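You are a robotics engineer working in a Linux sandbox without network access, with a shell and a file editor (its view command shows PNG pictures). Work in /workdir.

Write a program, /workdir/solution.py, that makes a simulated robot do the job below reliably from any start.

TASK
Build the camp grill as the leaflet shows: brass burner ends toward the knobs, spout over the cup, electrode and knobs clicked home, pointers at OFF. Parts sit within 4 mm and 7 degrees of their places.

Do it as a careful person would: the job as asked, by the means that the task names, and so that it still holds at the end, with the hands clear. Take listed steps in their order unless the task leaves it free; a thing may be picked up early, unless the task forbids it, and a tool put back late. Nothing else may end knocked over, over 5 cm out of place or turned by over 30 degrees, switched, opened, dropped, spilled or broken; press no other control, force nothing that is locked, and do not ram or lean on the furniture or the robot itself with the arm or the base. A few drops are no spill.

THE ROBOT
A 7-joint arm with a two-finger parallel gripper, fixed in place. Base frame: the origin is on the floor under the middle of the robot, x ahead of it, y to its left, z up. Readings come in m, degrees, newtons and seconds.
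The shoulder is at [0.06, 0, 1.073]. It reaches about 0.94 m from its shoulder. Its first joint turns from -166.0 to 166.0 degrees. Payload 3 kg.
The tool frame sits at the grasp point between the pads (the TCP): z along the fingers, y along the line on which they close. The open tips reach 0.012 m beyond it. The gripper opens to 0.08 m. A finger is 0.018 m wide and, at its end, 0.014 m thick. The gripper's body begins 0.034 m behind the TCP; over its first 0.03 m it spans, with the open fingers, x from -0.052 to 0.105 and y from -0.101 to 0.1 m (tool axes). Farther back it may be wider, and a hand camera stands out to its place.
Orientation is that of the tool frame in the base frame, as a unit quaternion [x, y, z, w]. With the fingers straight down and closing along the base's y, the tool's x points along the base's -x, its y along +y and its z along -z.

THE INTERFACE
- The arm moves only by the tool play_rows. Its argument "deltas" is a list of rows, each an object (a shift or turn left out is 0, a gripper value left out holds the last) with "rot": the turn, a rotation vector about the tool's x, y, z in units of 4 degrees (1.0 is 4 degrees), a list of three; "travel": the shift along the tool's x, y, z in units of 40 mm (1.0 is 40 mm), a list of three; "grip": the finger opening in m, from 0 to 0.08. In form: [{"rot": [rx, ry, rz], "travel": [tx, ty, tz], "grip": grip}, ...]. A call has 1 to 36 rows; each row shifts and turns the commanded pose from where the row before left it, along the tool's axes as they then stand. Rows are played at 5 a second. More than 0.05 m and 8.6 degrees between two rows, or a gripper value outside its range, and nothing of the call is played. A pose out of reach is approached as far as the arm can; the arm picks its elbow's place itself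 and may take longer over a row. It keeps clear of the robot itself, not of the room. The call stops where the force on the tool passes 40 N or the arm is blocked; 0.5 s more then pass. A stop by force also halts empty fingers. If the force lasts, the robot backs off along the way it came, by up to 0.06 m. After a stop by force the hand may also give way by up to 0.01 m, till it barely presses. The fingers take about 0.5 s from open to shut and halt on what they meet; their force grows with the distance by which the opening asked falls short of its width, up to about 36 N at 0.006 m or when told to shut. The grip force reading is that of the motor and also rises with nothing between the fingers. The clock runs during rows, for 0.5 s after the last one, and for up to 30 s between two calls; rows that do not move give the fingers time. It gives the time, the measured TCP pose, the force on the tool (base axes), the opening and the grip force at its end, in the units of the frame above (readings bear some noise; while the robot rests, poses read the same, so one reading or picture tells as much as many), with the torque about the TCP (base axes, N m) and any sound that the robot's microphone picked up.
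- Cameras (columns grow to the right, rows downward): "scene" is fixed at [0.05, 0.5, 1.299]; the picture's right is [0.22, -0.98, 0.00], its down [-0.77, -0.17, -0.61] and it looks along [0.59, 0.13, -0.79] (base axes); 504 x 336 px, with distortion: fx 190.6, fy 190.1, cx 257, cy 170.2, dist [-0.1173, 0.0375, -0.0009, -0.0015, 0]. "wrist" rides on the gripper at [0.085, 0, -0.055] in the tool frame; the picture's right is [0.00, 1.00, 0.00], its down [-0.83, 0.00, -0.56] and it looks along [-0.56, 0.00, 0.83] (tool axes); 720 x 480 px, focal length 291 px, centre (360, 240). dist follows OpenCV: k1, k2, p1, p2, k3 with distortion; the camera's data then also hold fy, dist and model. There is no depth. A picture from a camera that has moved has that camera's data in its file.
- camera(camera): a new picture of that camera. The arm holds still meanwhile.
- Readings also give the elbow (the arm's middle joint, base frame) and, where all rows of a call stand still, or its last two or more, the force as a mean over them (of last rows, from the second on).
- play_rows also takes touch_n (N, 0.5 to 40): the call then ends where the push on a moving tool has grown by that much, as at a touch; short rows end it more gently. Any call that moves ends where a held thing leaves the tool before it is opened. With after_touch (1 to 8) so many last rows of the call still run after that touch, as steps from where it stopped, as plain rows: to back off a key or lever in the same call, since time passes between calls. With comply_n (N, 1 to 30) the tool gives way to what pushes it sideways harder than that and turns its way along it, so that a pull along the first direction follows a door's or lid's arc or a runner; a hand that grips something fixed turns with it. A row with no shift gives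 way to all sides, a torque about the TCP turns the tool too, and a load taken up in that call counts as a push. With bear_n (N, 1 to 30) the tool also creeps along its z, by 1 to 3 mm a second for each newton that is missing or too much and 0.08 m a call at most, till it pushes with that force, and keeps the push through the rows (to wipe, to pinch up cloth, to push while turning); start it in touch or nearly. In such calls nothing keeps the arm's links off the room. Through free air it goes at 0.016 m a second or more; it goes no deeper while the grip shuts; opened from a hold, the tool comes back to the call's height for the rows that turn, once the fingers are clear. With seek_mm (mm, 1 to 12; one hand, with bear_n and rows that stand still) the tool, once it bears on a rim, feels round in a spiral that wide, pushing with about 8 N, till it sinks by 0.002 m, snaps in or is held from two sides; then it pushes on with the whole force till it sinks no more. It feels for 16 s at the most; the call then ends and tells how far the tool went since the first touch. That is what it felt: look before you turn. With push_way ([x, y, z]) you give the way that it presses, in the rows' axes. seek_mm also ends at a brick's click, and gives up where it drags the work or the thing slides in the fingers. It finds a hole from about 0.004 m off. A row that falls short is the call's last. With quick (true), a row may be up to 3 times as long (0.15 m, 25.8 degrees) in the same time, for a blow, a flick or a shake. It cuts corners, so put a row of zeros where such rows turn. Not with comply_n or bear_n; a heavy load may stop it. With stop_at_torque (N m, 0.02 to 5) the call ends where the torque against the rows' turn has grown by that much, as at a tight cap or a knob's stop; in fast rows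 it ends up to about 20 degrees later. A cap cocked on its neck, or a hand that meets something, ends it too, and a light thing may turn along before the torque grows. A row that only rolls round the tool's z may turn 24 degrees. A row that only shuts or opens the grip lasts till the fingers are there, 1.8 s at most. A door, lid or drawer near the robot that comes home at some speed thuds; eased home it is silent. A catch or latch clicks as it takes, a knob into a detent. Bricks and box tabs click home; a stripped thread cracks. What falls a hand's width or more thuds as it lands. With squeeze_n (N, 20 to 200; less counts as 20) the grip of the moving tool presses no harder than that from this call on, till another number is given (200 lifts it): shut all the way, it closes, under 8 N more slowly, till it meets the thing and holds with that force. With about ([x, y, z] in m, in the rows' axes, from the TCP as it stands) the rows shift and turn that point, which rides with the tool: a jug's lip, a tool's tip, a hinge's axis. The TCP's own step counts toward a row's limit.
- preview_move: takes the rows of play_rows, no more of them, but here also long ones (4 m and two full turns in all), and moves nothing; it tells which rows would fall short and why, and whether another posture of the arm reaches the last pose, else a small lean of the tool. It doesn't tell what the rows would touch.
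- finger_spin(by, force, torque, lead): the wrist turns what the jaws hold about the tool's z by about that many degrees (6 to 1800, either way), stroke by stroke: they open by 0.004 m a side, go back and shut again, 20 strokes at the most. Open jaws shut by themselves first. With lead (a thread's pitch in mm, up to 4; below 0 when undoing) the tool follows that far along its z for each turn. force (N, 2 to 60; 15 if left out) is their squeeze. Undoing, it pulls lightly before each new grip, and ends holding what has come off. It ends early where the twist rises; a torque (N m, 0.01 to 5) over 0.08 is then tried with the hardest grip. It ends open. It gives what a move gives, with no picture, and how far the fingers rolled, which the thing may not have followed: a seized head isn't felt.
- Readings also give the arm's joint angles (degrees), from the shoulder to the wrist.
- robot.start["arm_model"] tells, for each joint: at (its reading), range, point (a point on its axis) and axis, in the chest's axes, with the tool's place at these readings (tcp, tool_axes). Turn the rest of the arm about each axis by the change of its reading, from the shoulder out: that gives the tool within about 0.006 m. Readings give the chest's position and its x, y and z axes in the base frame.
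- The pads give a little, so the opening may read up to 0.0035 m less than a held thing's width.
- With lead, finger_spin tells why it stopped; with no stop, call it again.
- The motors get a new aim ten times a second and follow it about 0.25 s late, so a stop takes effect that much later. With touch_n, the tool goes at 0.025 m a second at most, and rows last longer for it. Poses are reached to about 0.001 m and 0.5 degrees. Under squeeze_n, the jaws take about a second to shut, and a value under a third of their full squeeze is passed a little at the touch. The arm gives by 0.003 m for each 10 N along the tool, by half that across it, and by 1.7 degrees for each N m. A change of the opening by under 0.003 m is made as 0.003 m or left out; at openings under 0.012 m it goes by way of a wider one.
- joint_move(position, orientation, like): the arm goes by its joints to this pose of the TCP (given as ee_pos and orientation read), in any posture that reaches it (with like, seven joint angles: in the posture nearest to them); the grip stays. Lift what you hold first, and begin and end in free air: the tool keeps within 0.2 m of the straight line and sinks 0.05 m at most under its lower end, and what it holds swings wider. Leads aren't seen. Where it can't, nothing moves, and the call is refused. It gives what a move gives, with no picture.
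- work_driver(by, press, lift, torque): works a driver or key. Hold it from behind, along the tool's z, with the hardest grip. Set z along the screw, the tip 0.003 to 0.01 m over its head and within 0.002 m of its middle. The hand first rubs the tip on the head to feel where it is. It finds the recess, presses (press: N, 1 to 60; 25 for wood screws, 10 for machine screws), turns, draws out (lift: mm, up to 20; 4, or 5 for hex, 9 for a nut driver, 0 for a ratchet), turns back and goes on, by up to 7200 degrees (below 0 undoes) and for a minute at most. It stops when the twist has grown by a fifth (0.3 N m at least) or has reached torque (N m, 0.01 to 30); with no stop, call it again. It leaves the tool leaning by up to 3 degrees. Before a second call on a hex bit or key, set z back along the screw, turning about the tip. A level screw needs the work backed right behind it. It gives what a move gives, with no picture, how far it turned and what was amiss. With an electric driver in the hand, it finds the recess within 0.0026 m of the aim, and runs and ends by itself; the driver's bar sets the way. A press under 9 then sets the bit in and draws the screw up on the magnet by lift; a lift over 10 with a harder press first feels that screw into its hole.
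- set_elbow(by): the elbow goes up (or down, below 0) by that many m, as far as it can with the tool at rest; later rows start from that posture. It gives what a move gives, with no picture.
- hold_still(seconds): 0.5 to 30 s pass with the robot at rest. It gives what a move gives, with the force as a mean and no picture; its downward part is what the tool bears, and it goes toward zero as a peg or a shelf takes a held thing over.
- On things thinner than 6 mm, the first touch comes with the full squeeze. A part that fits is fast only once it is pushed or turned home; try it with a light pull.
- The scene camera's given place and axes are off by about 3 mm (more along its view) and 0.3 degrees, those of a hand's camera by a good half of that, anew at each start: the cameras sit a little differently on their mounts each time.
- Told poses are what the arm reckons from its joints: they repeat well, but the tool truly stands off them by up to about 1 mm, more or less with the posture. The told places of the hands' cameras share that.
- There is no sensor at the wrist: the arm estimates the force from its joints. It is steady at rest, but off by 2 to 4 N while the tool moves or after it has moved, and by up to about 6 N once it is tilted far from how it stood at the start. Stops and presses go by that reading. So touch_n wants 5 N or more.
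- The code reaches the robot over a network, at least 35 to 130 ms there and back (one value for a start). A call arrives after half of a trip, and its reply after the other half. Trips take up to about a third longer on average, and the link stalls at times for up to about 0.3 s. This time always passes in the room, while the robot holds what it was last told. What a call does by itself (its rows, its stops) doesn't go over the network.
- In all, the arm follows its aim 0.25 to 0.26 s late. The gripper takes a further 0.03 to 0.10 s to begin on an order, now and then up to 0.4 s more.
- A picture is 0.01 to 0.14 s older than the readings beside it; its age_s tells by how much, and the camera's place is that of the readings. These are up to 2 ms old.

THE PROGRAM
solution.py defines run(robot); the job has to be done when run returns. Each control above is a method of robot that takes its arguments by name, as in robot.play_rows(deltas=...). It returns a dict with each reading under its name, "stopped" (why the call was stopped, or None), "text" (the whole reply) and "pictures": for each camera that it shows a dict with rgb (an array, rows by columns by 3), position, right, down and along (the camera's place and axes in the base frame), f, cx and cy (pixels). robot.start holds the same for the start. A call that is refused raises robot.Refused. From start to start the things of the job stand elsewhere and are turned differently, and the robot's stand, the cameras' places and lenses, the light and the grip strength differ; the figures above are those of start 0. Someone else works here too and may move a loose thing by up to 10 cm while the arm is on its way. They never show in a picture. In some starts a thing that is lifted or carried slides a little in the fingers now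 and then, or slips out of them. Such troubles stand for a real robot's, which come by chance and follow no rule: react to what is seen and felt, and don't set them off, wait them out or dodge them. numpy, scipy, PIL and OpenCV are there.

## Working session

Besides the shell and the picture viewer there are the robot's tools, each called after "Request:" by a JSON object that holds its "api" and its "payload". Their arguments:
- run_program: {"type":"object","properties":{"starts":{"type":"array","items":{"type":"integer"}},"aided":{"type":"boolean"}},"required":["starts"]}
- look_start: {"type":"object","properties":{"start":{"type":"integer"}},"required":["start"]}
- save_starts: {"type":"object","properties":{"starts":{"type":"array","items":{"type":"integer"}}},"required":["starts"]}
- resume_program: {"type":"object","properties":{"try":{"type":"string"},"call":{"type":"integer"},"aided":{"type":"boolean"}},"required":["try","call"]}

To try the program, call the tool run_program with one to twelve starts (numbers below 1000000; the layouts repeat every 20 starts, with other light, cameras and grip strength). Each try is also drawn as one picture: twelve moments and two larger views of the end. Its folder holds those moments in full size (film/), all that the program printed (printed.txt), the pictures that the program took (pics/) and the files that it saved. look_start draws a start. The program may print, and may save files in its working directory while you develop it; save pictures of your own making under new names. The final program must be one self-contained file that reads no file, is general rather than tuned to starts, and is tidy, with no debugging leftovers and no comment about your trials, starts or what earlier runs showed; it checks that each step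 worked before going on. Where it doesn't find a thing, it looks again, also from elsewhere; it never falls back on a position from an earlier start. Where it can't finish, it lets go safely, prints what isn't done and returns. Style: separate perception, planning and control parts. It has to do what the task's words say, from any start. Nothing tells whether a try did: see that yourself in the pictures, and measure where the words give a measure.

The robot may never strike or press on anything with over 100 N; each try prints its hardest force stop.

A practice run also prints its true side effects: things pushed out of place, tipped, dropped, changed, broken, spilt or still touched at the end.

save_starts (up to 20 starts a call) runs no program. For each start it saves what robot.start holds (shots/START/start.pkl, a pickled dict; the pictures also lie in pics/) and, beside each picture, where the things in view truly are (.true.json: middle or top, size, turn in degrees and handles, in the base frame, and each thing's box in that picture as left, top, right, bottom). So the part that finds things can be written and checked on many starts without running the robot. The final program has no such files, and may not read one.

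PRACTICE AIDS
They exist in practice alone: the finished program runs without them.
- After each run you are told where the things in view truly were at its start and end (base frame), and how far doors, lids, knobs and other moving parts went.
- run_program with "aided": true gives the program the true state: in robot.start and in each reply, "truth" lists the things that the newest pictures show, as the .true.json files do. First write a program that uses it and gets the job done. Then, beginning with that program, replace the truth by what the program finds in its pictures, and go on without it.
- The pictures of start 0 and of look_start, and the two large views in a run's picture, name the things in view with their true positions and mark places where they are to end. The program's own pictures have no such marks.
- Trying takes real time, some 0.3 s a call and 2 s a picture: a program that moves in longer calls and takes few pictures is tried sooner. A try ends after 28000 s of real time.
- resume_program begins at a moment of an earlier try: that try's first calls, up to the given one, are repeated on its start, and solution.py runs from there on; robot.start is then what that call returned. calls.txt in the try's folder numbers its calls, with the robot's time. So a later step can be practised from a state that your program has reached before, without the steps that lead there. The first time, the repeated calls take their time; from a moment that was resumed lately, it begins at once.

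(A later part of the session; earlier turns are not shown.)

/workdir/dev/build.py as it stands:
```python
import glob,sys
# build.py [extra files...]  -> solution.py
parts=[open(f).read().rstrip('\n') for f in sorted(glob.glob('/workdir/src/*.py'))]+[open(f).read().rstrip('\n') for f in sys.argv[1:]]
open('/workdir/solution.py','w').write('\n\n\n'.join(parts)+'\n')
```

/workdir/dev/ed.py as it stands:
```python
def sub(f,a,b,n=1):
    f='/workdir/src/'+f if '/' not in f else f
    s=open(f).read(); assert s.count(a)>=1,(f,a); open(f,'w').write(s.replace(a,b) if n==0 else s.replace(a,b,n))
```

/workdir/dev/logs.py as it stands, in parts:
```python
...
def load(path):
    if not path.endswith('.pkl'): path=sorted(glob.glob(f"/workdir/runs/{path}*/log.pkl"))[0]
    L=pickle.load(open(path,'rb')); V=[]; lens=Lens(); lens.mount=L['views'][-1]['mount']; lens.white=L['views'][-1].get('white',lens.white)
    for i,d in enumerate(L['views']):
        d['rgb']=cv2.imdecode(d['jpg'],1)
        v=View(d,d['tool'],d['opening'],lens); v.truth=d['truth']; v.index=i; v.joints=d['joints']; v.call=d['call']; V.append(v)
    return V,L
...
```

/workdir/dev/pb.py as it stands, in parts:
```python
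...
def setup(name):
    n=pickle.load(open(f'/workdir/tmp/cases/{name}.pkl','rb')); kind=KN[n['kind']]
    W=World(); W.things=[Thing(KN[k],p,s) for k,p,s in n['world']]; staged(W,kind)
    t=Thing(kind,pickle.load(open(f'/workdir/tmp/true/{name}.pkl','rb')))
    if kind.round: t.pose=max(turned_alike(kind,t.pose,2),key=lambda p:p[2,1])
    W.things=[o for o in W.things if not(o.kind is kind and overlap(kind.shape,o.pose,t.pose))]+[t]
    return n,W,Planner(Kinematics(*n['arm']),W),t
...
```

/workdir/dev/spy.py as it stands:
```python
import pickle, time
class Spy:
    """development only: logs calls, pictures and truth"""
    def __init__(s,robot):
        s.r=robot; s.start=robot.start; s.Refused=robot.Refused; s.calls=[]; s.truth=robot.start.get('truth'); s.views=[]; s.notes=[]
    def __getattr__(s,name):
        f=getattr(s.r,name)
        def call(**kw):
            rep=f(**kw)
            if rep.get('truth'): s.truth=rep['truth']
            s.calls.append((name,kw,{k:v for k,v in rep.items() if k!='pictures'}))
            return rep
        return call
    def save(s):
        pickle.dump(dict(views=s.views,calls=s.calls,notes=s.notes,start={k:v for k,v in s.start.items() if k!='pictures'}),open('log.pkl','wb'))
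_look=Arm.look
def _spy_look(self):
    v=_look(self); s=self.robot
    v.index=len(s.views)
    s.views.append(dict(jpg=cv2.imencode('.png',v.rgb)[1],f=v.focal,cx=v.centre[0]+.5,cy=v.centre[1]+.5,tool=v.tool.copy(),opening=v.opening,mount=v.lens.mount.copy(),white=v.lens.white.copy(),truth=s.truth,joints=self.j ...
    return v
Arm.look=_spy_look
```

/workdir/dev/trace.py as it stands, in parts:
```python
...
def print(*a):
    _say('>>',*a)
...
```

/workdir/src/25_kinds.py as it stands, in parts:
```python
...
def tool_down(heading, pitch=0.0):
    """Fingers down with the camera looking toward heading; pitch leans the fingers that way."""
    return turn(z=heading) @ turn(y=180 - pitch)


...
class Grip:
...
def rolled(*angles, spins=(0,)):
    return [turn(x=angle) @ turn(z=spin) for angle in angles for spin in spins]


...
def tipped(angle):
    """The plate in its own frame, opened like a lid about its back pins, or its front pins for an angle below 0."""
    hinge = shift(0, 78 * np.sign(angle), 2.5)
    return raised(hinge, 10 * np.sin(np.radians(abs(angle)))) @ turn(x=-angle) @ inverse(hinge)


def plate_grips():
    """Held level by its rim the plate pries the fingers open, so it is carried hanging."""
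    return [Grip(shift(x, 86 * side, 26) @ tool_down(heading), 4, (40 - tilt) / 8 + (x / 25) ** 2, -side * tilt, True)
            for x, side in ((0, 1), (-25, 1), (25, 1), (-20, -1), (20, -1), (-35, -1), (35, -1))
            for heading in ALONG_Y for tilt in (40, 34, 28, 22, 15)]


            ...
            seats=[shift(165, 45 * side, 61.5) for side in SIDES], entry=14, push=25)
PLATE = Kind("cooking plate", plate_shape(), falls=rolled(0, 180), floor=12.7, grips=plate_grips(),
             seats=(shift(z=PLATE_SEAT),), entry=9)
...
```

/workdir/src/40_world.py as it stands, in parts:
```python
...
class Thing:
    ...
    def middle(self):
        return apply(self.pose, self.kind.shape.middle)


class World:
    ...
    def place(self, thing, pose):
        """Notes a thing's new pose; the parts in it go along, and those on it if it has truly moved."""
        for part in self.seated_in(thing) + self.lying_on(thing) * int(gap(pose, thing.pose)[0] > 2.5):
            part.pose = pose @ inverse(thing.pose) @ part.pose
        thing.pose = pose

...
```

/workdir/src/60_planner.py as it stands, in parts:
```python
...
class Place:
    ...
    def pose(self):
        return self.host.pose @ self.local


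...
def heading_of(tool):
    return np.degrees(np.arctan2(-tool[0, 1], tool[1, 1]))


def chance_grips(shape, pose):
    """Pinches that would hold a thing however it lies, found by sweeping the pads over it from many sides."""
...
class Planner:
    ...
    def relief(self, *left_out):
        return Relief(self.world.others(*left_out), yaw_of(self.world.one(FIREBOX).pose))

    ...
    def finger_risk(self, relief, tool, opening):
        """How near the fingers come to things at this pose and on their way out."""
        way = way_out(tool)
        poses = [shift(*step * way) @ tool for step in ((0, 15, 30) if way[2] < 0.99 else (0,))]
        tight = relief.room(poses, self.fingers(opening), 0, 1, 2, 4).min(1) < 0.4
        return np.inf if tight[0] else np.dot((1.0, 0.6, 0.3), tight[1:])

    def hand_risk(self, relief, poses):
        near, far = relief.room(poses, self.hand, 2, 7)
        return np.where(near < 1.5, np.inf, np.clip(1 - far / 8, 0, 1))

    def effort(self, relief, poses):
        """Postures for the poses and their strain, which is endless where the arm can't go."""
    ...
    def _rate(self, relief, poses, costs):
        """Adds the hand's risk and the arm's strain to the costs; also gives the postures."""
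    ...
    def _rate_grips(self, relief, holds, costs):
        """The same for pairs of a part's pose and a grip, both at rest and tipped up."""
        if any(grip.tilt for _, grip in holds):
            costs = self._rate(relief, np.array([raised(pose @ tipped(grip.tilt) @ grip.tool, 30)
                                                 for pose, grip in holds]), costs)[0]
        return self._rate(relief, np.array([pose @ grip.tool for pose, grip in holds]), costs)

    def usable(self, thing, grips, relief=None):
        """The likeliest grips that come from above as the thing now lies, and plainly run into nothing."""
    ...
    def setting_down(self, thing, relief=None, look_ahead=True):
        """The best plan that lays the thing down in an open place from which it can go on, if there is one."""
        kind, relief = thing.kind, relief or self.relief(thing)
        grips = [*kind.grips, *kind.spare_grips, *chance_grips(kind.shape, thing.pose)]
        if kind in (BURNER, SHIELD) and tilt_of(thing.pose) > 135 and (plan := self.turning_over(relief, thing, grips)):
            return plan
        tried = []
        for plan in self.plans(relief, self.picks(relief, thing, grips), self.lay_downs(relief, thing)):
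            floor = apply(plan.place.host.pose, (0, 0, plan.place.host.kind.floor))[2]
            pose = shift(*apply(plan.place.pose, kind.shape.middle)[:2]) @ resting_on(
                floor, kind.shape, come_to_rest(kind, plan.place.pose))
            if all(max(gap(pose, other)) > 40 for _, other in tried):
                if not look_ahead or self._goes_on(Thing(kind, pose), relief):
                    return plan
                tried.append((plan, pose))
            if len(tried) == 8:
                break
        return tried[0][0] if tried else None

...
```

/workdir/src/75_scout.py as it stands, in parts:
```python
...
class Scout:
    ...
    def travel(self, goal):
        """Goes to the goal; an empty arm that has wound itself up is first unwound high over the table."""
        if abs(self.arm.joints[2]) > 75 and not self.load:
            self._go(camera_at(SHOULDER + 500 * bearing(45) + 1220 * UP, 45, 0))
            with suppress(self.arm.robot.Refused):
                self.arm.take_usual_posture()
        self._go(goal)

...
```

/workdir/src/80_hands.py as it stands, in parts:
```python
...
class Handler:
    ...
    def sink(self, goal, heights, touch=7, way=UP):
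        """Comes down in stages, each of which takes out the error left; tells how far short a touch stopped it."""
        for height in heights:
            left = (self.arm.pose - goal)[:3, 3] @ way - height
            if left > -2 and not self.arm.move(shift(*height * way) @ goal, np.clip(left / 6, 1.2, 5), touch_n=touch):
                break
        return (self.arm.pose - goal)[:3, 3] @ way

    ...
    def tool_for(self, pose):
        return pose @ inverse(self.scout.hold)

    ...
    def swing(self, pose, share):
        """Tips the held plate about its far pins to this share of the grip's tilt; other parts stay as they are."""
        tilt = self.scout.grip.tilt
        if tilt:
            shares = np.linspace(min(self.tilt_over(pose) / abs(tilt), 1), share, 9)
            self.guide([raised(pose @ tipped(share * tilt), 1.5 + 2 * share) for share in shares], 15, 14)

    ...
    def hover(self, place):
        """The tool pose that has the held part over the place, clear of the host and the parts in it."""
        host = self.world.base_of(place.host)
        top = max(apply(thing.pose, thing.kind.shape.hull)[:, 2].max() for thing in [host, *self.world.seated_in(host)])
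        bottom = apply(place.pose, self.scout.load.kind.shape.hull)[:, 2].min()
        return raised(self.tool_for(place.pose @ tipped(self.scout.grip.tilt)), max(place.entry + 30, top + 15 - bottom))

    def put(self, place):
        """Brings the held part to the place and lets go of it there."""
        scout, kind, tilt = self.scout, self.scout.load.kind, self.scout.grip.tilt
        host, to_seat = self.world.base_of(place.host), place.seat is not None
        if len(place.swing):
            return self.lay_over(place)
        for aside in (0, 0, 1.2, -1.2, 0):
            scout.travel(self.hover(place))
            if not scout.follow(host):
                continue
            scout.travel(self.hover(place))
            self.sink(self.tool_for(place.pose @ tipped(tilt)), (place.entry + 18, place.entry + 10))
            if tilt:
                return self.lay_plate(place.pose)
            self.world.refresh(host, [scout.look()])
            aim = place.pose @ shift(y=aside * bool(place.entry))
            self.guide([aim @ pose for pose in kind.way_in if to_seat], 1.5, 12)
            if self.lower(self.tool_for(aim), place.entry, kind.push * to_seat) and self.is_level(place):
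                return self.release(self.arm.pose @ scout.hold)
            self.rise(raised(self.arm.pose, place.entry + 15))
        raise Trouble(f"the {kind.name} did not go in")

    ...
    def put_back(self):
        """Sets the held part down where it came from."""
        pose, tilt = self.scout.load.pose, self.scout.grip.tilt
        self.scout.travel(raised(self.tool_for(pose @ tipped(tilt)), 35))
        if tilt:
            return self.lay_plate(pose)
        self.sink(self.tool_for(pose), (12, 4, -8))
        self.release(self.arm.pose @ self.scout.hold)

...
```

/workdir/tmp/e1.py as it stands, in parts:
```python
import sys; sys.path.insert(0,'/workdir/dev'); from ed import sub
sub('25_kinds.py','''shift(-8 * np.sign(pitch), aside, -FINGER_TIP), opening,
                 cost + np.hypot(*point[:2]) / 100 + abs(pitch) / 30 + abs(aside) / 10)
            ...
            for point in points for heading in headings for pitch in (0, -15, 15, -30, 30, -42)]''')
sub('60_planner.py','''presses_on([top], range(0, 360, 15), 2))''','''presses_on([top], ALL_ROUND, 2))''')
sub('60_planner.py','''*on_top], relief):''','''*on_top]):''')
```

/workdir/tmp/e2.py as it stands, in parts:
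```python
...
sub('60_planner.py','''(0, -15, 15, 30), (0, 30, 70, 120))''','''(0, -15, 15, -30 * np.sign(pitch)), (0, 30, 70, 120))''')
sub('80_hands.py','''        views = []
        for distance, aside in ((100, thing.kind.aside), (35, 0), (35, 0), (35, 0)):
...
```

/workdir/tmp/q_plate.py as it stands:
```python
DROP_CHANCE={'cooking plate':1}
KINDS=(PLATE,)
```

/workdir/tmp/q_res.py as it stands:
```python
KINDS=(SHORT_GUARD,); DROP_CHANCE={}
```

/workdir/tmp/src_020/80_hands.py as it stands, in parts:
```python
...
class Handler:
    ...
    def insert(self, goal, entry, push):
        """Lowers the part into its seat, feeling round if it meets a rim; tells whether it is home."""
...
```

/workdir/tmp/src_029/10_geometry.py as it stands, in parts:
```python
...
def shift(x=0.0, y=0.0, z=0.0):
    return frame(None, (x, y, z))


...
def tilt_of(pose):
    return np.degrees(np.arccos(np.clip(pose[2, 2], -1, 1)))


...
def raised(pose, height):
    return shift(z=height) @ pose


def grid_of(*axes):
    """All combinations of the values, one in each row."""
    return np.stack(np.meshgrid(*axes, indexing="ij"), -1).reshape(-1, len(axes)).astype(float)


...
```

```bash
cd /workdir/dev; export OMP_NUM_THREADS=1; python3 mktrue.py 034; python3 - <<'E'
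import sys; sys.path.insert(0,'/workdir/dev')
from ed import sub
sub('25_kinds.py','falls=rolled(0, 180), floor=12.7','falls=rolled(0, 28, -28), floor=12.7')
E
cd ..; python3 dev/build.py dev/spy.py dev/trace.py; cd dev; python3 bench.py 034; python3 pb.py 034
cat > ../tmp/dbg.py <<'E'
import sys; sys.path.insert(0,'/workdir/dev')
from pb import *
for nm in sys.argv[1:]:
    n,W,P,t=setup(nm); R=P.relief(t); print(nm,t.middle.round(),tilt_of(t.pose))
    for g in t.kind.grips:
        if abs(g.tilt) not in (40,15): continue
        tool=t.pose@g.tool
        print(g.tool[:3,3].round(),g.tilt,'h%.0f'%heading_of(tool),'use',len(P.usable(t,[g],R)),'f',P.finger_risk(R,tool,g.width+5),'hand',P.hand_risk(R,tool[None]),'arm',P.effort(R,tool[None])[1].round(1),'up',P._rate(R,np.array([raised(t.pose@tipped(g.tilt)@g.tool,30)]),np.zeros(1))[0].round(1))
E
python3 ../tmp/dbg.py 034_5_0 | head -30
```

```text
034_11_0  cooki T28   t29 d0.6 far 0.72 808 close 0.64 998 col 0.91 0.86
034_11_1  cooki T27   t27 d0.8 far 0.42 1103 close 0.46 777 col 0.94 0.98
034_11_2  cooki T20   t20 d0.4 far 0.55 1193 close 0.61 750 col 0.83 0.85
034_11_3  cooki T28   t28 d0.9 far 0.43 1156 close 0.59 656 col 0.95 1.00
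034_16_0  cooki T3    t3 d0.7 far 0.89 1143 close 0.75 744 col 1.00 1.00
034_3_0   cooki T1    t0 d0.3 far 0.74 1500 close 0.61 684 col 1.00 0.99
034_5_0   cooki T28   t28 d0.6 far 0.66 824 close 0.55 977 col 0.63 0.64
034_5_1   cooki T30   t30 d0.4 far 0.67 1060 close 0.52 826 col 0.63 0.70
034_9_0   cooki T4    t4 d0.7 far 0.81 1140 close 0.78 654 col 1.00 1.00
11_0   cooki T28  E264 [214 0.66 d16] [-77 0.17 d181] #0 -> 0.63 d16.3 a180 BAD 94s
11_1   cooki T27  E14 [176 0.57 d4] [-28 0.31 d183] #0 -> 0.58 d3.6 a2 BAD 109s
11_2   cooki T20  E295 [263 0.62 d3] [-81 0.12 d205] #0 -> 0.53 d2.6 a1 BAD 80s
11_3   cooki T28  E62 [73 0.46 d2] [-61 0.14 d206] #0 -> 0.53 d1.6 a1 97s
16_0   cooki T3   E558 [489 0.83 d16] [70 0.48 d175] #0 -> 0.79 d16.3 a180 BAD 93s
3_0    cooki T1   E586 [586 0.79 d0] [-19 0.07 d289] #0 -> 0.72 d0.2 a0 93s
5_0    cooki T28  E223 [221 0.67 d0] [-95 0.07 d155] #0 -> 0.60 d0.2 a0 86s
5_1    cooki T30  E286 [268 0.66 d0] [-41 0.28 d188] #0 -> 0.60 d0.5 a0 87s
9_0    cooki T4   E479 [480 0.82 d0] [-63 0.11 d238] #0 -> 0.80 d0.1 a0 87s
034_11_0  cooki T28  [-11, -166, 46] plate t0(7.6 w4+14 p38) seat(1.0 w4+14 p0) 20s
034_11_1  cooki T27  [-19, -164, 47] plate t0(6.2 w3+14 p15) seat(1.0 w4+14 p0) 19s
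034_11_2  cooki T20  [-31, -187, 46] plate t0(5.7 w4+14 p15) seat(1.0 w4+14 p0) 20s
034_11_3  cooki T28  [-30, -209, 48] plate t0(7.7 w4+14 p50) seat(1.0 w4+14 p0) 20s
034_16_0  cooki T3   [-305, -56, 24] seat(1.2 w4+14 p3) 1s
034_3_0   cooki T1   [340, -17, 20] seat(1.6 w4+14 p0) 1s
034_5_0   cooki T28  [-11, -165, 47] plate t0(6.3 w4+14 p38) seat(0.3 w4+14 p0) 20s
034_5_1   cooki T30  [-14, -149, 53] burner 0(6.5 w4+14 p28) seat(0.7 w4+14 p0) 20s
034_9_0   cooki T4   [-1, 42, 86] seat(0.3 w4+14 p4) 1s
034_5_0 [289. 272. 787.] 27.983318531385645
[ 0. 86. 26.] -40 h-45 use 1 f 0.0 hand [0.] arm [0.6] up [inf]
[ 0. 86. 26.] -15 h-45 use 1 f 0.0 hand [0.] arm [0.6] up [inf]
[ 0. 86. 26.] -40 h135 use 1 f 0.0 hand [0.] arm [0.6] up [inf]
[ 0. 86. 26.] -15 h135 use 1 f 0.0 hand [0.] arm [0.6] up [inf]
[-25.  86.  26.] -40 h-45 use 1 f 0.0 hand [0.] arm [0.5] up [inf]
[-25.  86.  26.] -15 h-45 use 1 f 0.0 hand [0.] arm [0.5] up [inf]
[-25.  86.  26.] -40 h135 use 1 f 0.0 hand [0.] arm [0.5] up [inf]
[-25.  86.  26.] -15 h135 use 1 f 0.0 hand [0.] arm [0.5] up [inf]
[25. 86. 26.] -40 h-45 use 1 f 0.0 hand [0.] arm [0.6] up [inf]
[25. 86. 26.] -15 h-45 use 1 f 0.0 hand [0.] arm [0.6] up [inf]
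[25. 86. 26.] -40 h135 use 1 f 0.0 hand [0.] arm [0.6] up [inf]
[25. 86. 26.] -15 h135 use 1 f 0.0 hand [0.] arm [0.6] up [inf]
[-20. -86.  26.] 40 h-45 use 1 f 0.0 hand [0.74] arm [inf] up [0.7]
[-20. -86.  26.] 15 h-45 use 1 f 0.0 hand [0.74] arm [inf] up [inf]
[-20. -86.  26.] 40 h135 use 1 f 0.0 hand [0.74] arm [inf] up [0.7]
[-20. -86.  26.] 15 h135 use 1 f 0.0 hand [0.74] arm [inf] up [inf]
[ 20. -86.  26.] 40 h-45 use 1 f 0.0 hand [0.73] arm [inf] up [0.8]
[ 20. -86.  26.] 15 h-45 use 1 f 0.0 hand [0.73] arm [inf] up [inf]
[ 20. -86.  26.] 40 h135 use 1 f 0.0 hand [0.73] arm [inf] up [0.8]
[ 20. -86.  26.] 15 h135 use 1 f 0.0 hand [0.73] arm [inf] up [inf]
[-35. -86.  26.] 40 h-45 use 1 f 0.0 hand [0.74] arm [inf] up [0.7]
[-35. -86.  26.] 15 h-45 use 1 f 0.0 hand [0.74] arm [inf] up [inf]
[-35. -86.  26.] 40 h135 use 1 f 0.0 hand [0.74] arm [inf] up [0.7]
[-35. -86.  26.] 15 h135 use 1 f 0.0 hand [0.74] arm [inf] up [inf]
[ 35. -86.  26.] 40 h-45 use 1 f 0.0 hand [0.72] arm [inf] up [0.8]
[ 35. -86.  26.] 15 h-45 use 1 f 0.0 hand [0.72] arm [inf] up [inf]
[ 35. -86.  26.] 40 h135 use 1 f 0.0 hand [0.72] arm [inf] up [0.8]
[ 35. -86.  26.] 15 h135 use 1 f 0.0 hand [0.72] arm [inf] up [inf]
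```

```bash
cd /workdir/dev; export OMP_NUM_THREADS=1; python3 - <<'E'
import sys; sys.path.insert(0,'/workdir/dev')
from ed import sub
sub('25_kinds.py','''def plate_grips():''','''def left_to_tip(pose, angle):
    """What is left of the angle for a plate that may already lean that way."""
    leaning = np.degrees(np.arcsin(-pose[2, 1] * np.sign(angle)))
    return np.sign(angle) * np.clip(abs(angle) - leaning, 0, abs(angle))


def hanging(pose, grip):
    """A part that lies at the pose, as it is carried off in this grip."""
    return pose @ tipped(left_to_tip(pose, grip.tilt))


def plate_grips():''')
sub('60_planner.py','''            costs = self._rate(relief, np.array([raised(pose @ tipped(grip.tilt) @ grip.tool, 30)
                                                 for pose, grip in holds]), costs)[0]''','''            costs = self._rate(relief, np.array([raised(hanging(pose, grip) @ grip.tool, 30) for pose, grip in holds]), costs)[0]''')
sub('60_planner.py','''        grips = [*kind.grips, *kind.spare_grips, *chance_grips(kind.shape, thing.pose)]
''','''        grips = [*kind.grips, *kind.spare_grips, *(chance_grips(kind.shape, thing.pose) if kind is not PLATE else ())]
''')
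sub('80_hands.py','''        tilt = self.scout.grip.tilt
        if tilt:
            shares''','''        tilt = left_to_tip(pose, self.scout.grip.tilt)
        if abs(tilt) > 2:
            shares''')
sub('80_hands.py','''raised(self.tool_for(place.pose @ tipped(self.scout.grip.tilt)), max''','''raised(self.tool_for(hanging(place.pose, self.scout.grip)), max''')
sub('80_hands.py','''        scout, kind, tilt = self.scout, self.scout.load.kind, self.scout.grip.tilt
''','''        scout, kind = self.scout, self.scout.load.kind
''')
sub('80_hands.py','''            self.sink(self.tool_for(place.pose @ tipped(tilt)), (place.entry + 18, place.entry + 10))
            if tilt:''','''            self.sink(self.tool_for(hanging(place.pose, scout.grip)), (place.entry + 18, place.entry + 10))
            if scout.grip.tilt:''')
sub('80_hands.py','''        pose, tilt = self.scout.load.pose, self.scout.grip.tilt
        self.scout.travel(raised(self.tool_for(pose @ tipped(tilt)), 35))
        if tilt:''','''        pose, grip = self.scout.load.pose, self.scout.grip
        self.scout.travel(raised(self.tool_for(hanging(pose, grip)), 35))
        if grip.tilt:''')
E
cd ..; python3 dev/build.py dev/spy.py dev/trace.py; cd dev; python3 pb.py 034; cat trace.py | head -60; cat res.sh
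```

```text
034_11_0  cooki T28  [-11, -166, 46] NOGRIP 4s
034_11_1  cooki T27  [-19, -164, 47] NOGRIP 4s
034_11_2  cooki T20  [-31, -187, 46] seat(9.2 w4+14 p20) 1s
034_11_3  cooki T28  [-30, -209, 48] NOGRIP 4s
034_16_0  cooki T3   [-305, -56, 24] seat(1.2 w4+14 p3) 1s
034_3_0   cooki T1   [340, -17, 20] seat(1.6 w4+14 p0) 1s
034_5_0   cooki T28  [-11, -165, 47] seat(5.1 w4+14 p28) 1s
034_5_1   cooki T30  [-14, -149, 53] seat(4.8 w4+14 p30) 1s
034_9_0   cooki T4   [-1, 42, 86] seat(0.3 w4+14 p4) 1s
import traceback
_LOG=[]
def _say(*a):
    _LOG.append(f'[{len(_S.calls)}|v{len(_S.views)-1}] '+' '.join(str(x) for x in a))
np.set_printoptions(precision=1,suppress=True,linewidth=200)
def _wrap(cls,name,after=None,before=None):
    f=getattr(cls,name)
    def g(self,*a,**k):
        b=before(self,*a,**k) if before else None
        r=f(self,*a,**k)
        if after: after(self,r,b,*a,**k)
        return r
    setattr(cls,name,g)
_wrap(World,'refit',before=lambda s,t,*a,**k:t.pose.copy(),after=lambda s,r,b,t,*a,**k:_say('refit',t.kind.name,'%.2f'%t.support,to_twist(inverse(b)@t.pose),'z%.1f'%t.pose[2,3]))
def _look_after(s,r,b):
    _S.views[-1]['world']=[(t.kind.name,t.pose.copy(),t.seat) for t in s.world.things]
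    if s.load:
        _S.views[-1]['load']=(s.load.kind.name,s.hold.copy(),b)
        _say('hold','%.2f'%s.load.support,to_twist(s.hold@inverse(b)),'o%.1f'%s.arm.opening,'F',s.arm.force)
_wrap(Scout,'look',before=lambda s:None if s.hold is None else s.hold.copy(),after=_look_after)
_wrap(Handler,'sink',after=lambda s,r,b,goal,h,*a,**k:_say('sink',h[-1],'err',(s.arm.pose-goal)[:3,3],rotation_vector(inverse(goal)@s.arm.pose),'F',s.arm.force,str(s.arm.stopped)[:30]))
_wrap(Handler,'swing',after=lambda s,r,b,p,o:s.scout.grip.tilt and _say('swing',o,s.scout.grip.tilt,to_twist(inverse(p)@s.arm.pose@s.scout.hold),'o%.1f'%s.arm.opening,'F',s.arm.force,str(s.arm.stopped)[:30]))
_wrap(Handler,'guide',after=lambda s,r,b,p,*a:len(p)==5 and _say('guide',to_twist(inverse(p[-1])@s.arm.pose@s.scout.hold),'F',s.arm.force,str(s.arm.stopped)[:30]))
_wrap(Planner,'best_plan',after=lambda s,r,b,t,*a:len(a)<2 and _say('plan',t.kind.name,r and ('%.1f o%.1f w%.1f'%(r.cost,r.opening,r.grip.width),r.grip.tool[:3,3],'h%.0f'%heading_of(t.pose@r.grip.tool),'p%.0f'%(180-tilt_of(t.pose@r.grip.tool)),r.way and len(r.way),r.place and (r.place.host.kind.name,r.place.seat,round(tilt_of(r.place.pose))))))
_wrap(Planner,'hindrance',after=lambda s,r,b,t:_say('hindrance',r and r.kind.name))
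_wrap(Arm,'take_usual_posture',after=lambda s,r,b:_say('unwound',s.joints.round(),s.stopped))
_wrap(Handler,'close_on',after=lambda s,r,b,t,p:_say('closed o%.1f'%s.arm.opening,'F',s.arm.force))
_wrap(Handler,'lower',after=lambda s,r,b,g,*a:_say('lower',r,'short %.1f'%(s.arm.pose[2,3]-g[2,3]),'clicks',s.arm.clicks))
_wrap(Scout,'travel',after=lambda s,r,b,*a:abs(s.arm.joints[2])>25 and _say('q',s.arm.joints.round().astype(int)))
def _truth(kind=None): return [(t['centre'],t['yaw'],t['tilt']) for t in _S.truth or [] if t['name'].split()[-1] in kind.name+' tube'*(kind is BURNER)]
_wrap(World,'strays',after=lambda s,r,b,k,*a:_say('stray',k.name,[('%.2f'%q,apply(p,k.shape.middle),'%.0f %.0f'%(yaw_of(p),tilt_of(p))) for q,p in r[:3]],'TRUE',_truth(k)))
_wrap(World,'find_moved',after=lambda s,r,b,t,*a:_say('moved',t.kind.name,r,t.pose[:3,3]))
_wrap(Job,'recover',before=lambda s,t:_say('RECOVER',t,s.scout.load and s.scout.load.kind.name,s.arm.pose[:3,3],s.arm.stopped))
def _inst(s,r,b,t,*a):
    if t.seat is not None: _say('seat',t.kind.name,apply(inverse(s.world.seat_pose(t.kind,t.seat)),t.middle)-t.kind.shape.middle)
_wrap(Job,'move',after=_inst)
MOST_TROUBLES=6
_print=print
def print(*a):
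    _say('>>',*a)
_run=run
def run(robot):
    global _S
    _S=Spy(robot); t0=time.process_time()
    try: _run(_S)
    except Exception: _say(traceback.format_exc()); _print(traceback.format_exc()[-300:])
    finally:
        _print(' | '.join(l.split('>> ')[1].replace('let go on purpose:','DROP').replace('set down on the way','down').replace('is not where it should be','amiss').replace("can't be gripped where it lies",'NOGRIP').replace('the ','').replace('wind guard','') for l in _LOG if '>> ' in l and 'in place' not in l)[:900])
        _say('cpu %.0f'%(time.process_time()-t0)); open('trace.txt','w').write('\n'.join(_LOG)+'\n'); _S.save()
#!/bin/bash
# res.sh RUN VIEW KINDS : build for a resume, with only these kinds to do
cd /workdir; python3 dev/mkstate.py $1 $2 | cut -c1-22; echo "KINDS=($3,); DROP_CHANCE={}" > tmp/q_res.py
python3 dev/build.py dev/spy.py dev/trace.py dev/state.py tmp/q_res.py dev/drop.py
```

```bash
cd /workdir/dev; export OMP_NUM_THREADS=1; python3 - <<'E'
import sys; sys.path.insert(0,'/workdir/dev')
from ed import sub
sub('25_kinds.py','''    return [Grip(shift(x, 86 * side, 26) @ tool_down(heading), 4, (40 - tilt) / 8 + (x / 25) ** 2, -side * tilt, True)
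            for x, side in ((0, 1), (-25, 1), (25, 1), (-20, -1), (20, -1), (-35, -1), (35, -1))
            for heading in ALONG_Y for tilt in (40, 34, 28, 22, 15)]''','''    return [Grip(shift(x, 86 * side, 26 + abs(pitch) / 11) @ tool_down(heading, pitch), 4,
                 (40 - tilt) / 8 + (x / 25) ** 2 + abs(pitch) / 5, -side * tilt, True)
            for x, side in ((0, 1), (-25, 1), (25, 1), (-20, -1), (20, -1), (-35, -1), (35, -1))
            for heading, pitch, tilt in grid_of(ALONG_Y, (0, -28, 28), (40, 34, 28, 22, 15))]''')
E
cd ..; python3 dev/build.py dev/spy.py dev/trace.py; cd dev; python3 pb.py 034;  python3 ../tmp/dbg.py 034_11_0 | head -14; cat ../src/50_kinematics.py
```

```text
034_11_0  cooki T28  [-11, -166, 46] seat(11.0 w4+14 p39) 2s
034_11_1  cooki T27  [-19, -164, 47] seat(10.6 w4+14 p37) 2s
034_11_2  cooki T20  [-31, -187, 46] seat(9.2 w4+14 p20) 2s
034_11_3  cooki T28  [-30, -209, 48] seat(11.6 w4+14 p39) 2s
034_16_0  cooki T3   [-305, -56, 24] seat(1.2 w4+14 p3) 2s
034_3_0   cooki T1   [340, -17, 20] seat(1.6 w4+14 p0) 2s
034_5_0   cooki T28  [-11, -165, 47] seat(5.1 w4+14 p28) 2s
034_5_1   cooki T30  [-14, -149, 53] seat(4.8 w4+14 p30) 2s
034_9_0   cooki T4   [-1, 42, 86] seat(0.3 w4+14 p4) 2s
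034_11_0 [273. 199. 786.] 28.544012139139436
[ 0. 86. 26.] -40.0 h-45 use 1 f 0.0 hand [0.] arm [inf] up [inf]
[ 0. 86. 26.] -15.0 h-45 use 1 f 0.0 hand [0.] arm [inf] up [inf]
[ 0. 86. 29.] -40.0 h-45 use 1 f 0.0 hand [0.] arm [0.1] up [inf]
[ 0. 86. 29.] -15.0 h-45 use 1 f 0.0 hand [0.] arm [0.1] up [inf]
[ 0. 86. 29.] -40.0 h-45 use 0 f 0.0 hand [0.] arm [inf] up [inf]
[ 0. 86. 29.] -15.0 h-45 use 0 f 0.0 hand [0.] arm [inf] up [inf]
[ 0. 86. 26.] -40.0 h135 use 1 f 0.0 hand [0.] arm [inf] up [inf]
[ 0. 86. 26.] -15.0 h135 use 1 f 0.0 hand [0.] arm [inf] up [inf]
[ 0. 86. 29.] -40.0 h135 use 1 f 0.0 hand [0.] arm [0.1] up [inf]
[ 0. 86. 29.] -15.0 h135 use 1 f 0.0 hand [0.] arm [0.1] up [inf]
[ 0. 86. 29.] -40.0 h135 use 0 f 0.0 hand [0.77] arm [0.5] up [inf]
[ 0. 86. 29.] -15.0 h135 use 0 f 0.0 hand [0.77] arm [0.5] up [inf]
[-25.  86.  26.] -40.0 h-45 use 1 f 0.0 hand [0.] arm [inf] up [inf]
# ----------------------------------------------------------------------------
# Planning: the arm's kinematics
# ----------------------------------------------------------------------------

class Kinematics:
    """The arm as seven turning axes; works on many postures at once."""

    def __init__(self, model, chest):
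        self.zero = np.array(model["at"], float)
        self.low, self.high = np.array(model["range"], float).T
        self.axes = unit(model["axis"])
        self.anchors = 1000 * (np.array(model["point"]) + chest)
        rotation = Rotation.from_matrix(np.array(model["tool_axes"]).T).as_matrix()
        self.home = frame(rotation, 1000 * (np.array(model["tcp"]) + chest))
        self.cross = np.cross(np.eye(3)[None], self.axes[:, None])

    def forward(self, joints):
        """Tool poses, and a point on each joint's axis with its direction."""
        angles = np.radians(np.atleast_2d(joints) - self.zero)
        rotation = np.tile(np.eye(3), (len(angles), 1, 1))
        position = np.zeros((len(angles), 3))
        anchors, axes = [], []
        for k in range(7):
            anchors.append(rotation @ self.anchors[k] + position)
            axes.append(rotation @ self.axes[k])
            angle = angles[:, k, None, None]
            cross = self.cross[k]
            rotation = rotation @ (np.eye(3) + np.sin(angle) * cross + (1 - np.cos(angle)) * (cross @ cross))
            position = anchors[-1] - rotation @ self.anchors[k]
        poses = np.tile(np.eye(4), (len(angles), 1, 1))
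        poses[:, :3, :3] = rotation @ self.home[:3, :3]
        poses[:, :3, 3] = rotation @ self.home[:3, 3] + position
        return poses, np.stack(anchors, 1), np.stack(axes, 1)

    def refine(self, targets, joints, steps=40, margin=3.0):
        """Joint angles for the targets near the given ones, and how far each falls short."""
        targets, joints = np.asarray(targets), np.array(joints, float)
        for step in range(steps + 1):
            poses, anchors, axes = self.forward(joints)
            swing = Rotation.from_matrix(targets[:, :3, :3] @ poses[:, :3, :3].transpose(0, 2, 1)).as_rotvec()
            error = np.c_[(targets[:, :3, 3] - poses[:, :3, 3]) / 300, swing]
            if step == steps:
                return joints, 300 * np.linalg.norm(error, axis=1)
            jacobian = np.concatenate([np.cross(axes, poses[:, None, :3, 3] - anchors) / 300, axes], 2)
            room = np.minimum(joints - self.low, self.high - joints) - margin
            give = np.clip(room / 15, 0.05, 1.0)[:, :, None] * jacobian
            solver = give @ np.linalg.inv(jacobian.transpose(0, 2, 1) @ give + 1e-3 * np.eye(6))
            wish = np.zeros_like(joints)
            if step < steps - 10:
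                wish[:, 2] = -0.3 * np.radians(joints[:, 2])
                wish += np.radians(np.clip(self.low + 25 - joints, 0, None) - np.clip(joints - self.high + 25, 0, None))
            change = wish + (solver @ (error - (wish[:, None] @ jacobian)[:, 0])[:, :, None])[:, :, 0]
            change /= np.maximum(1, np.abs(change).max(1, keepdims=True) / 0.35)
            joints = np.clip(joints + np.degrees(change), self.low + margin, self.high - margin)

    def solve(self, targets):
        """Elbow-up postures for the targets, and how far each falls short."""
        targets = np.asarray(targets)
        offset = targets[:, :3, 3] - 200 * targets[:, :3, 2] - self.anchors[0]
        seeds = np.tile([0.0, 15, 0, 115, 0, 50, 0], (len(targets), 1))
        seeds[:, 0] = np.degrees(np.arctan2(offset[:, 1], offset[:, 0]))
        heading = np.degrees(np.arctan2(-targets[:, 0, 1], targets[:, 1, 1]))
        middle = (self.low[6] + self.high[6]) / 2
        seeds[:, 6] = np.clip(middle + wrap(seeds[:, 0] - heading - middle), self.low[6] + 5, self.high[6] - 5)
        return self.refine(targets, seeds)

    def strain(self, joints):
        """Zero for an easy posture; grows near the joints' ends and at full stretch."""
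        room = np.minimum(joints - self.low, self.high - joints)
        cramped = (np.clip(1 - room / 20, 0, None) ** 2).sum(-1)
        stretched = np.clip((55 - joints[..., 3]) / 20, 0, None) ** 2
        return cramped + stretched + 0.3 * (joints[..., 2] / 60) ** 2 + 0.1 * (joints[..., 6] / 180) ** 2
```

```bash
cd /workdir; cat dev/mkstate.py; cat dev/state.py | cut -c1-200 | tail -20; dev/res.sh 034_start5 13 PLATE
```

```text
# mkstate.py RUN VIEW -> dev/state.py (restores the world as it was after that view; resume at the printed call)
import pickle,sys,glob,base64
L=pickle.load(open(sorted(glob.glob(f'/workdir/runs/{sys.argv[1]}*/log.pkl'))[0],'rb')); i=int(sys.argv[2])
d=L['views'][i]; w=L['views'][min(i+1,len(L['views'])-1)]
S=dict(world=w['world'],mount=w['mount'],white=w['white'],start={k:L['start'][k] for k in('arm_model','chest position')})
open('/workdir/dev/state.py','w').write(f'''import base64
_ST=pickle.loads(base64.b64decode({base64.b64encode(pickle.dumps(S))!r}))
def _restore(self):
    KN={{k.name:k for k in (FIREBOX,LEAFLET,PLATE_TRAY,BURNER_TRAY,*ORDER)}}
    self.arm.lens.mount,self.arm.lens.white=_ST['mount'],_ST['white']
    self.world.things=[Thing(KN[n],p,s) for n,p,s in _ST['world']]
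    self.look()
Scout.get_bearings=_restore
_ai=Arm.__init__
def _arm_init(self,robot):
    robot.start=dict(robot.start,**_ST['start']); _ai(self,robot)
Arm.__init__=_arm_init
''')
print('resume at call',d['call']-1,[(n[:9],s) for n,p,s in w['world']])
import base64
_ST=pickle.loads(base64.b64decode(b'gASV4Q8AAAAAAAB9lCiMBXdvcmxklF2UKIwHZmlyZWJveJSMFm51bXB5Ll9jb3JlLm11bHRpYXJyYXmUjAxfcmVjb25zdHJ1Y3SUk5SMBW51bXB5lIwHbmRhcnJheZSTlEsAhZRDAWKUh5RSlChLAUsESwSGlGgHjAVk
def _restore(self):
    KN={k.name:k for k in (FIREBOX,LEAFLET,PLATE_TRAY,BURNER_TRAY,*ORDER)}
    self.arm.lens.mount,self.arm.lens.white=_ST['mount'],_ST['white']
    self.world.things=[Thing(KN[n],p,s) for n,p,s in _ST['world']]
    self.look()
Scout.get_bearings=_restore
_ai=Arm.__init__
def _arm_init(self,robot):
    robot.start=dict(robot.start,**_ST['start']); _ai(self,robot)
Arm.__init__=_arm_init
resume at call 66 [('f
```

```bash
cd /workdir; python3 dev/build.py dev/spy.py dev/trace.py tmp/q_plate.py dev/drop.py
```

```text
(no output)
```

Request:
{"api": "run_program", "payload": {"starts": [5,9,11,2,7,13], "aided": true}}

```text
start 5: the program ran to its end; ended at 527 s after 272 calls; force stops 0; side effects: none; picture: runs/035_start5/film.png
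truly, at the start (base frame, m): camp grill firebox middle [0.421, 0.35, 0.781], turned -45.0 degrees; burner tube middle [0.55, 0.027, 0.752], turned -45.0 degrees; flame shield middle [0.629, 0.106, 0.753], turned -45.0 degrees; burner tube middle [0.586, 0.063, 0.752], turned -45.0 degrees; flame shield middle [0.679, 0.156, 0.753], turned -45.0 degrees; long wind guard middle [0.288, 0.677, 0.778], turned -45.0 degrees; short wind guard middle [0.73, 0.235, 0.778], turned -45.0 degrees; short wind guard middle [0.732, 0.18, 0.778], turned -45.0 degrees; small grease cup middle [0.153, 0.419, 0.762], turned -45.0 degrees; small cooking plate middle [0.195, 0.584, 0.759], turned -45.0 degrees; camp grill knob middle [0.021, 0.552, 0.758], turned -45.0 degrees; camp grill knob middle [0.066, 0.506, 0.758], turned -45.0 degrees; white spark electrode middle [0.117, 0.486, 0.751], turned 70.0 degrees
truly, at the end (base frame, m): camp grill firebox middle [0.421, 0.35, 0.781], turned -45.0 degrees; burner tube middle [0.55, 0.027, 0.752], turned -45.0 degrees; flame shield middle [0.629, 0.106, 0.753], turned -45.0 degrees; burner tube middle [0.586, 0.063, 0.752], turned -45.0 degrees; flame shield middle [0.679, 0.156, 0.753], turned -45.0 degrees; long wind guard middle [0.288, 0.677, 0.778], turned -45.0 degrees; short wind guard middle [0.73, 0.235, 0.778], turned -45.0 degrees; short wind guard middle [0.732, 0.18, 0.778], turned -45.0 degrees; small grease cup middle [0.153, 0.419, 0.762], turned -45.0 degrees; small cooking plate middle [0.256, 0.528, 0.795], turned -14.0 degrees; camp grill knob middle [0.021, 0.552, 0.758], turned -45.0 degrees; camp grill knob middle [0.066, 0.506, 0.758], turned -45.0 degrees; white spark electrode middle [0.116, 0.484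, 0.75], turned -109.0 degrees; camp grill leaflet middle [0.642, 0.58, 0.873], turned -59.0 degrees; burner tray middle [0.643, 0.12, 0.751], turned -45.0 degrees; camp grill plate tray middle [0.187, 0.576, 0.751], turned -45.0 degrees
DROP cooking plate | fingers missed cooking plate | fingers missed cooking plate | fingers missed cooking plate | fingers missed cooking plate | fingers missed cooking plate | WRITTEN OFF cooking plate | grill is built

start 9: the program ran to its end; ended at 306 s after 149 calls; force stops 0; side effects: none; picture: runs/035_start9/film.png
truly, at the start (base frame, m): camp grill firebox middle [0.391, 0.31, 0.781], turned 47.0 degrees; burner tube middle [0.55, 0.027, 0.752], turned -45.0 degrees; flame shield middle [0.629, 0.106, 0.753], turned -45.0 degrees; burner tube middle [0.586, 0.063, 0.752], turned -45.0 degrees; flame shield middle [0.679, 0.156, 0.753], turned -45.0 degrees; long wind guard middle [0.288, 0.677, 0.778], turned -44.0 degrees; short wind guard middle [0.73, 0.235, 0.778], turned -45.0 degrees; short wind guard middle [0.732, 0.18, 0.778], turned -45.0 degrees; small grease cup middle [0.159, 0.417, 0.762], turned -44.0 degrees; small cooking plate middle [0.145, 0.632, 0.76], turned 146.0 degrees; camp grill knob middle [0.024, 0.546, 0.758], turned -44.0 degrees; camp grill knob middle [0.07, 0.502, 0.758], turned -44.0 degrees; white spark electrode middle [0.095, 0.463, 0.75], turned 15.0 degrees; camp grill plate tray middle [0.19, 0.574, 0.751], turned -44.0 degrees
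truly, at the end (base frame, m): camp grill firebox middle [0.391, 0.31, 0.781], turned 47.0 degrees; burner tube middle [0.55, 0.027, 0.752], turned -45.0 degrees; flame shield middle [0.629, 0.106, 0.753], turned -45.0 degrees; burner tube middle [0.586, 0.063, 0.752], turned -45.0 degrees; flame shield middle [0.679, 0.156, 0.753], turned -45.0 degrees; long wind guard middle [0.287, 0.677, 0.778], turned -44.0 degrees; short wind guard middle [0.73, 0.235, 0.778], turned -45.0 degrees; short wind guard middle [0.732, 0.18, 0.778], turned -45.0 degrees; small grease cup middle [0.156, 0.413, 0.762], turned -38.0 degrees; small cooking plate middle [0.366, 0.296, 0.829], turned 47.0 degrees; camp grill knob middle [0.025, 0.53, 0.758], turned -39.0 degrees; camp grill knob middle [0.069, 0.499, 0.758], turned -36.0 degrees; white spark electrode middle [0.095, 0.462, 0.751], turned 15.0 degrees; camp grill leaflet middle [0.647, 0.57, 0.873], turned -48.0 degrees; burner tray middle [0.643, 0.12, 0.751], turned -45.0 degrees; camp grill plate tray middle [0.189, 0.574, 0.751], turned -44.0 degrees
DROP cooking plate | grill is built

start 11: the program ran to its end; ended at 517 s after 303 calls; force stops 0; side effects: none; picture: runs/035_start11/film.png
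truly, at the start (base frame, m): camp grill firebox middle [0.405, 0.276, 0.781], turned -45.0 degrees; burner tube middle [0.55, -0.044, 0.752], turned -45.0 degrees; flame shield middle [0.629, 0.035, 0.753], turned -45.0 degrees; burner tube middle [0.586, -0.008, 0.752], turned -45.0 degrees; flame shield middle [0.679, 0.085, 0.753], turned -45.0 degrees; long wind guard middle [0.288, 0.606, 0.778], turned -45.0 degrees; short wind guard middle [0.73, 0.164, 0.778], turned -45.0 degrees; short wind guard middle [0.732, 0.11, 0.778], turned -45.0 degrees; small grease cup middle [0.153, 0.349, 0.762], turned -45.0 degrees; small cooking plate middle [0.195, 0.513, 0.759], turned -45.0 degrees; camp grill knob middle [0.021, 0.481, 0.758], turned -45.0 degrees; camp grill knob middle [0.066, 0.436, 0.758], turned -45.0 degrees; white spark electrode middle [0.105, 0.419, 0.75], turned -34.0 degrees; burner tray middle [0.643, 0.049, 0.751], turned -45.0 degrees
truly, at the end (base frame, m): camp grill firebox middle [0.405, 0.276, 0.781], turned -45.0 degrees; burner tube middle [0.55, -0.044, 0.752], turned -45.0 degrees; flame shield middle [0.629, 0.035, 0.753], turned -45.0 degrees; burner tube middle [0.586, -0.008, 0.752], turned -45.0 degrees; flame shield middle [0.679, 0.085, 0.753], turned -45.0 degrees; long wind guard middle [0.288, 0.606, 0.778], turned -45.0 degrees; short wind guard middle [0.73, 0.164, 0.778], turned -45.0 degrees; short wind guard middle [0.732, 0.11, 0.778], turned -45.0 degrees; small grease cup middle [0.153, 0.349, 0.762], turned -45.0 degrees; small cooking plate middle [0.228, 0.436, 0.802], turned -9.0 degrees; camp grill knob middle [0.021, 0.481, 0.758], turned -45.0 degrees; camp grill knob middle [0.066, 0.436, 0.758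], turned -45.0 degrees; camp grill leaflet middle [0.682, 0.436, 0.873], turned -51.0 degrees; camp grill plate tray middle [0.187, 0.506, 0.751], turned -45.0 degrees; burner tray middle [0.643, 0.049, 0.751], turned -45.0 degrees
DROP cooking plate | fingers missed cooking plate | fingers missed cooking plate | fingers missed cooking plate | fingers missed cooking plate | fingers missed cooking plate | WRITTEN OFF cooking plate | grill is built

start 2: the program ran to its end; ended at 305 s after 148 calls; force stops 0; side effects: none; picture: runs/035_start2/film.png
truly, at the start (base frame, m): camp grill firebox middle [0.364, 0.297, 0.781], turned -43.0 degrees; burner tube middle [0.515, -0.009, 0.752], turned -45.0 degrees; flame shield middle [0.594, 0.071, 0.753], turned -45.0 degrees; burner tube middle [0.551, 0.027, 0.752], turned -45.0 degrees; flame shield middle [0.643, 0.12, 0.753], turned -45.0 degrees; long wind guard middle [0.248, 0.644, 0.778], turned -44.0 degrees; short wind guard middle [0.694, 0.199, 0.778], turned -45.0 degrees; short wind guard middle [0.697, 0.145, 0.778], turned -45.0 degrees; small grease cup middle [0.118, 0.385, 0.762], turned -44.0 degrees; small cooking plate middle [0.063, 0.624, 0.761], turned -46.0 degrees; camp grill knob middle [-0.016, 0.515, 0.758], turned -44.0 degrees; camp grill knob middle [0.03, 0.471, 0.758], turned -44.0 degrees; white spark electrode middle [0.064, 0.412, 0.75], turned -147.0 degrees; camp grill plate tray middle [0.149, 0.543, 0.751], turned -44.0 degrees; camp grill leaflet middle [0.627, 0.523, 0.873], turned -50.0 degrees
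truly, at the end (base frame, m): camp grill firebox middle [0.364, 0.297, 0.781], turned -43.0 degrees; burner tube middle [0.515, -0.009, 0.752], turned -45.0 degrees; flame shield middle [0.594, 0.071, 0.753], turned -45.0 degrees; burner tube middle [0.551, 0.027, 0.752], turned -45.0 degrees; flame shield middle [0.643, 0.12, 0.753], turned -45.0 degrees; long wind guard middle [0.248, 0.644, 0.778], turned -44.0 degrees; short wind guard middle [0.694, 0.199, 0.778], turned -45.0 degrees; short wind guard middle [0.697, 0.145, 0.778], turned -45.0 degrees; small grease cup middle [0.118, 0.385, 0.762], turned -44.0 degrees; small cooking plate middle [0.351, 0.323, 0.829], turned -43.0 degrees; camp grill knob middle [-0.016, 0.516, 0.758], turned -44.0 degrees; camp grill knob middle [0.029, 0.471, 0.758], turned -44.0 degrees; white spark electrode middle [0.064, 0.412, 0.75], turned -146.0 degrees; camp grill leaflet middle [0.627, 0.523, 0.873], turned -50.0 degrees; burner tray middle [0.608, 0.085, 0.751], turned -45.0 degrees; camp grill plate tray middle [0.149, 0.543, 0.751], turned -44.0 degrees
DROP cooking plate | grill is built

start 7: the program ran to its end; ended at 562 s after 285 calls; force stops 0; side effects: none; picture: runs/035_start7/film.png
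truly, at the start (base frame, m): camp grill firebox middle [0.556, 0.34, 0.781], turned -46.0 degrees; burner tube middle [0.692, 0.027, 0.752], turned -45.0 degrees; flame shield middle [0.771, 0.106, 0.753], turned -45.0 degrees; burner tube middle [0.728, 0.063, 0.752], turned -45.0 degrees; flame shield middle [0.82, 0.156, 0.753], turned -45.0 degrees; long wind guard middle [0.429, 0.677, 0.778], turned -45.0 degrees; short wind guard middle [0.871, 0.235, 0.778], turned -45.0 degrees; short wind guard middle [0.873, 0.18, 0.778], turned -45.0 degrees; small grease cup middle [0.295, 0.419, 0.762], turned -45.0 degrees; small cooking plate middle [0.337, 0.584, 0.759], turned -45.0 degrees; camp grill knob middle [0.168, 0.559, 0.758], turned 82.0 degrees; camp grill knob middle [0.211, 0.518, 0.758], turned 48.0 degrees; white spark electrode middle [0.246, 0.489, 0.75], turned -122.0 degrees
truly, at the end (base frame, m): camp grill firebox middle [0.556, 0.34, 0.781], turned -46.0 degrees; burner tube middle [0.692, 0.027, 0.752], turned -45.0 degrees; flame shield middle [0.771, 0.106, 0.753], turned -45.0 degrees; burner tube middle [0.728, 0.063, 0.752], turned -45.0 degrees; flame shield middle [0.82, 0.156, 0.753], turned -45.0 degrees; long wind guard middle [0.429, 0.676, 0.778], turned -45.0 degrees; short wind guard middle [0.871, 0.235, 0.778], turned -45.0 degrees; short wind guard middle [0.873, 0.18, 0.778], turned -45.0 degrees; small grease cup middle [0.289, 0.415, 0.762], turned -45.0 degrees; small cooking plate middle [0.295, 0.553, 0.775], turned -57.0 degrees; camp grill knob middle [0.168, 0.559, 0.758], turned 82.0 degrees; camp grill knob middle [0.211, 0.518, 0.758], turned 48.0 degrees; camp grill leaflet middle [0.789, 0.564, 0.873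], turned -38.0 degrees; burner tray middle [0.785, 0.12, 0.751], turned -45.0 degrees; camp grill plate tray middle [0.329, 0.576, 0.751], turned -45.0 degrees
DROP cooking plate | a part slipped from fingers | fingers missed cooking plate | fingers missed cooking plate | fingers missed cooking plate | fingers missed cooking plate | WRITTEN OFF cooking plate | grill is built

start 13: the program ran to its end; ended at 306 s after 147 calls; force stops 0; side effects: none; picture: runs/035_start13/film.png
truly, at the start (base frame, m): camp grill firebox middle [0.398, 0.333, 0.781], turned -134.0 degrees; burner tube middle [0.515, 0.062, 0.752], turned -45.0 degrees; flame shield middle [0.594, 0.141, 0.753], turned -45.0 degrees; burner tube middle [0.551, 0.098, 0.752], turned -45.0 degrees; flame shield middle [0.644, 0.191, 0.753], turned -45.0 degrees; long wind guard middle [0.253, 0.712, 0.778], turned -45.0 degrees; short wind guard middle [0.694, 0.27, 0.778], turned -45.0 degrees; short wind guard middle [0.697, 0.216, 0.778], turned -45.0 degrees; small grease cup middle [0.118, 0.455, 0.762], turned -45.0 degrees; small cooking plate middle [0.16, 0.619, 0.759], turned -45.0 degrees; camp grill knob middle [-0.014, 0.587, 0.758], turned -45.0 degrees; camp grill knob middle [0.031, 0.542, 0.758], turned -45.0 degrees; camp grill leaflet middle [0.685, 0.517, 0.873], turned -52.0 degrees
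truly, at the end (base frame, m): camp grill firebox middle [0.398, 0.333, 0.781], turned -133.0 degrees; burner tube middle [0.515, 0.062, 0.752], turned -45.0 degrees; flame shield middle [0.594, 0.141, 0.753], turned -45.0 degrees; burner tube middle [0.551, 0.098, 0.752], turned -45.0 degrees; flame shield middle [0.644, 0.191, 0.753], turned -45.0 degrees; long wind guard middle [0.253, 0.712, 0.778], turned -45.0 degrees; short wind guard middle [0.694, 0.27, 0.778], turned -45.0 degrees; short wind guard middle [0.697, 0.216, 0.778], turned -45.0 degrees; small grease cup middle [0.118, 0.455, 0.762], turned -45.0 degrees; small cooking plate middle [0.434, 0.334, 0.829], turned 47.0 degrees; camp grill knob middle [-0.014, 0.587, 0.758], turned -45.0 degrees; camp grill knob middle [0.031, 0.542, 0.758], turned -45.0 degrees; camp grill leaflet middle [0.685, 0.517, 0.873], turned -52.0 degrees; burner tray middle [0.608, 0.155, 0.751], turned -45.0 degrees; camp grill plate tray middle [0.152, 0.612, 0.751], turned -45.0 degrees
DROP cooking plate | grill is built
```

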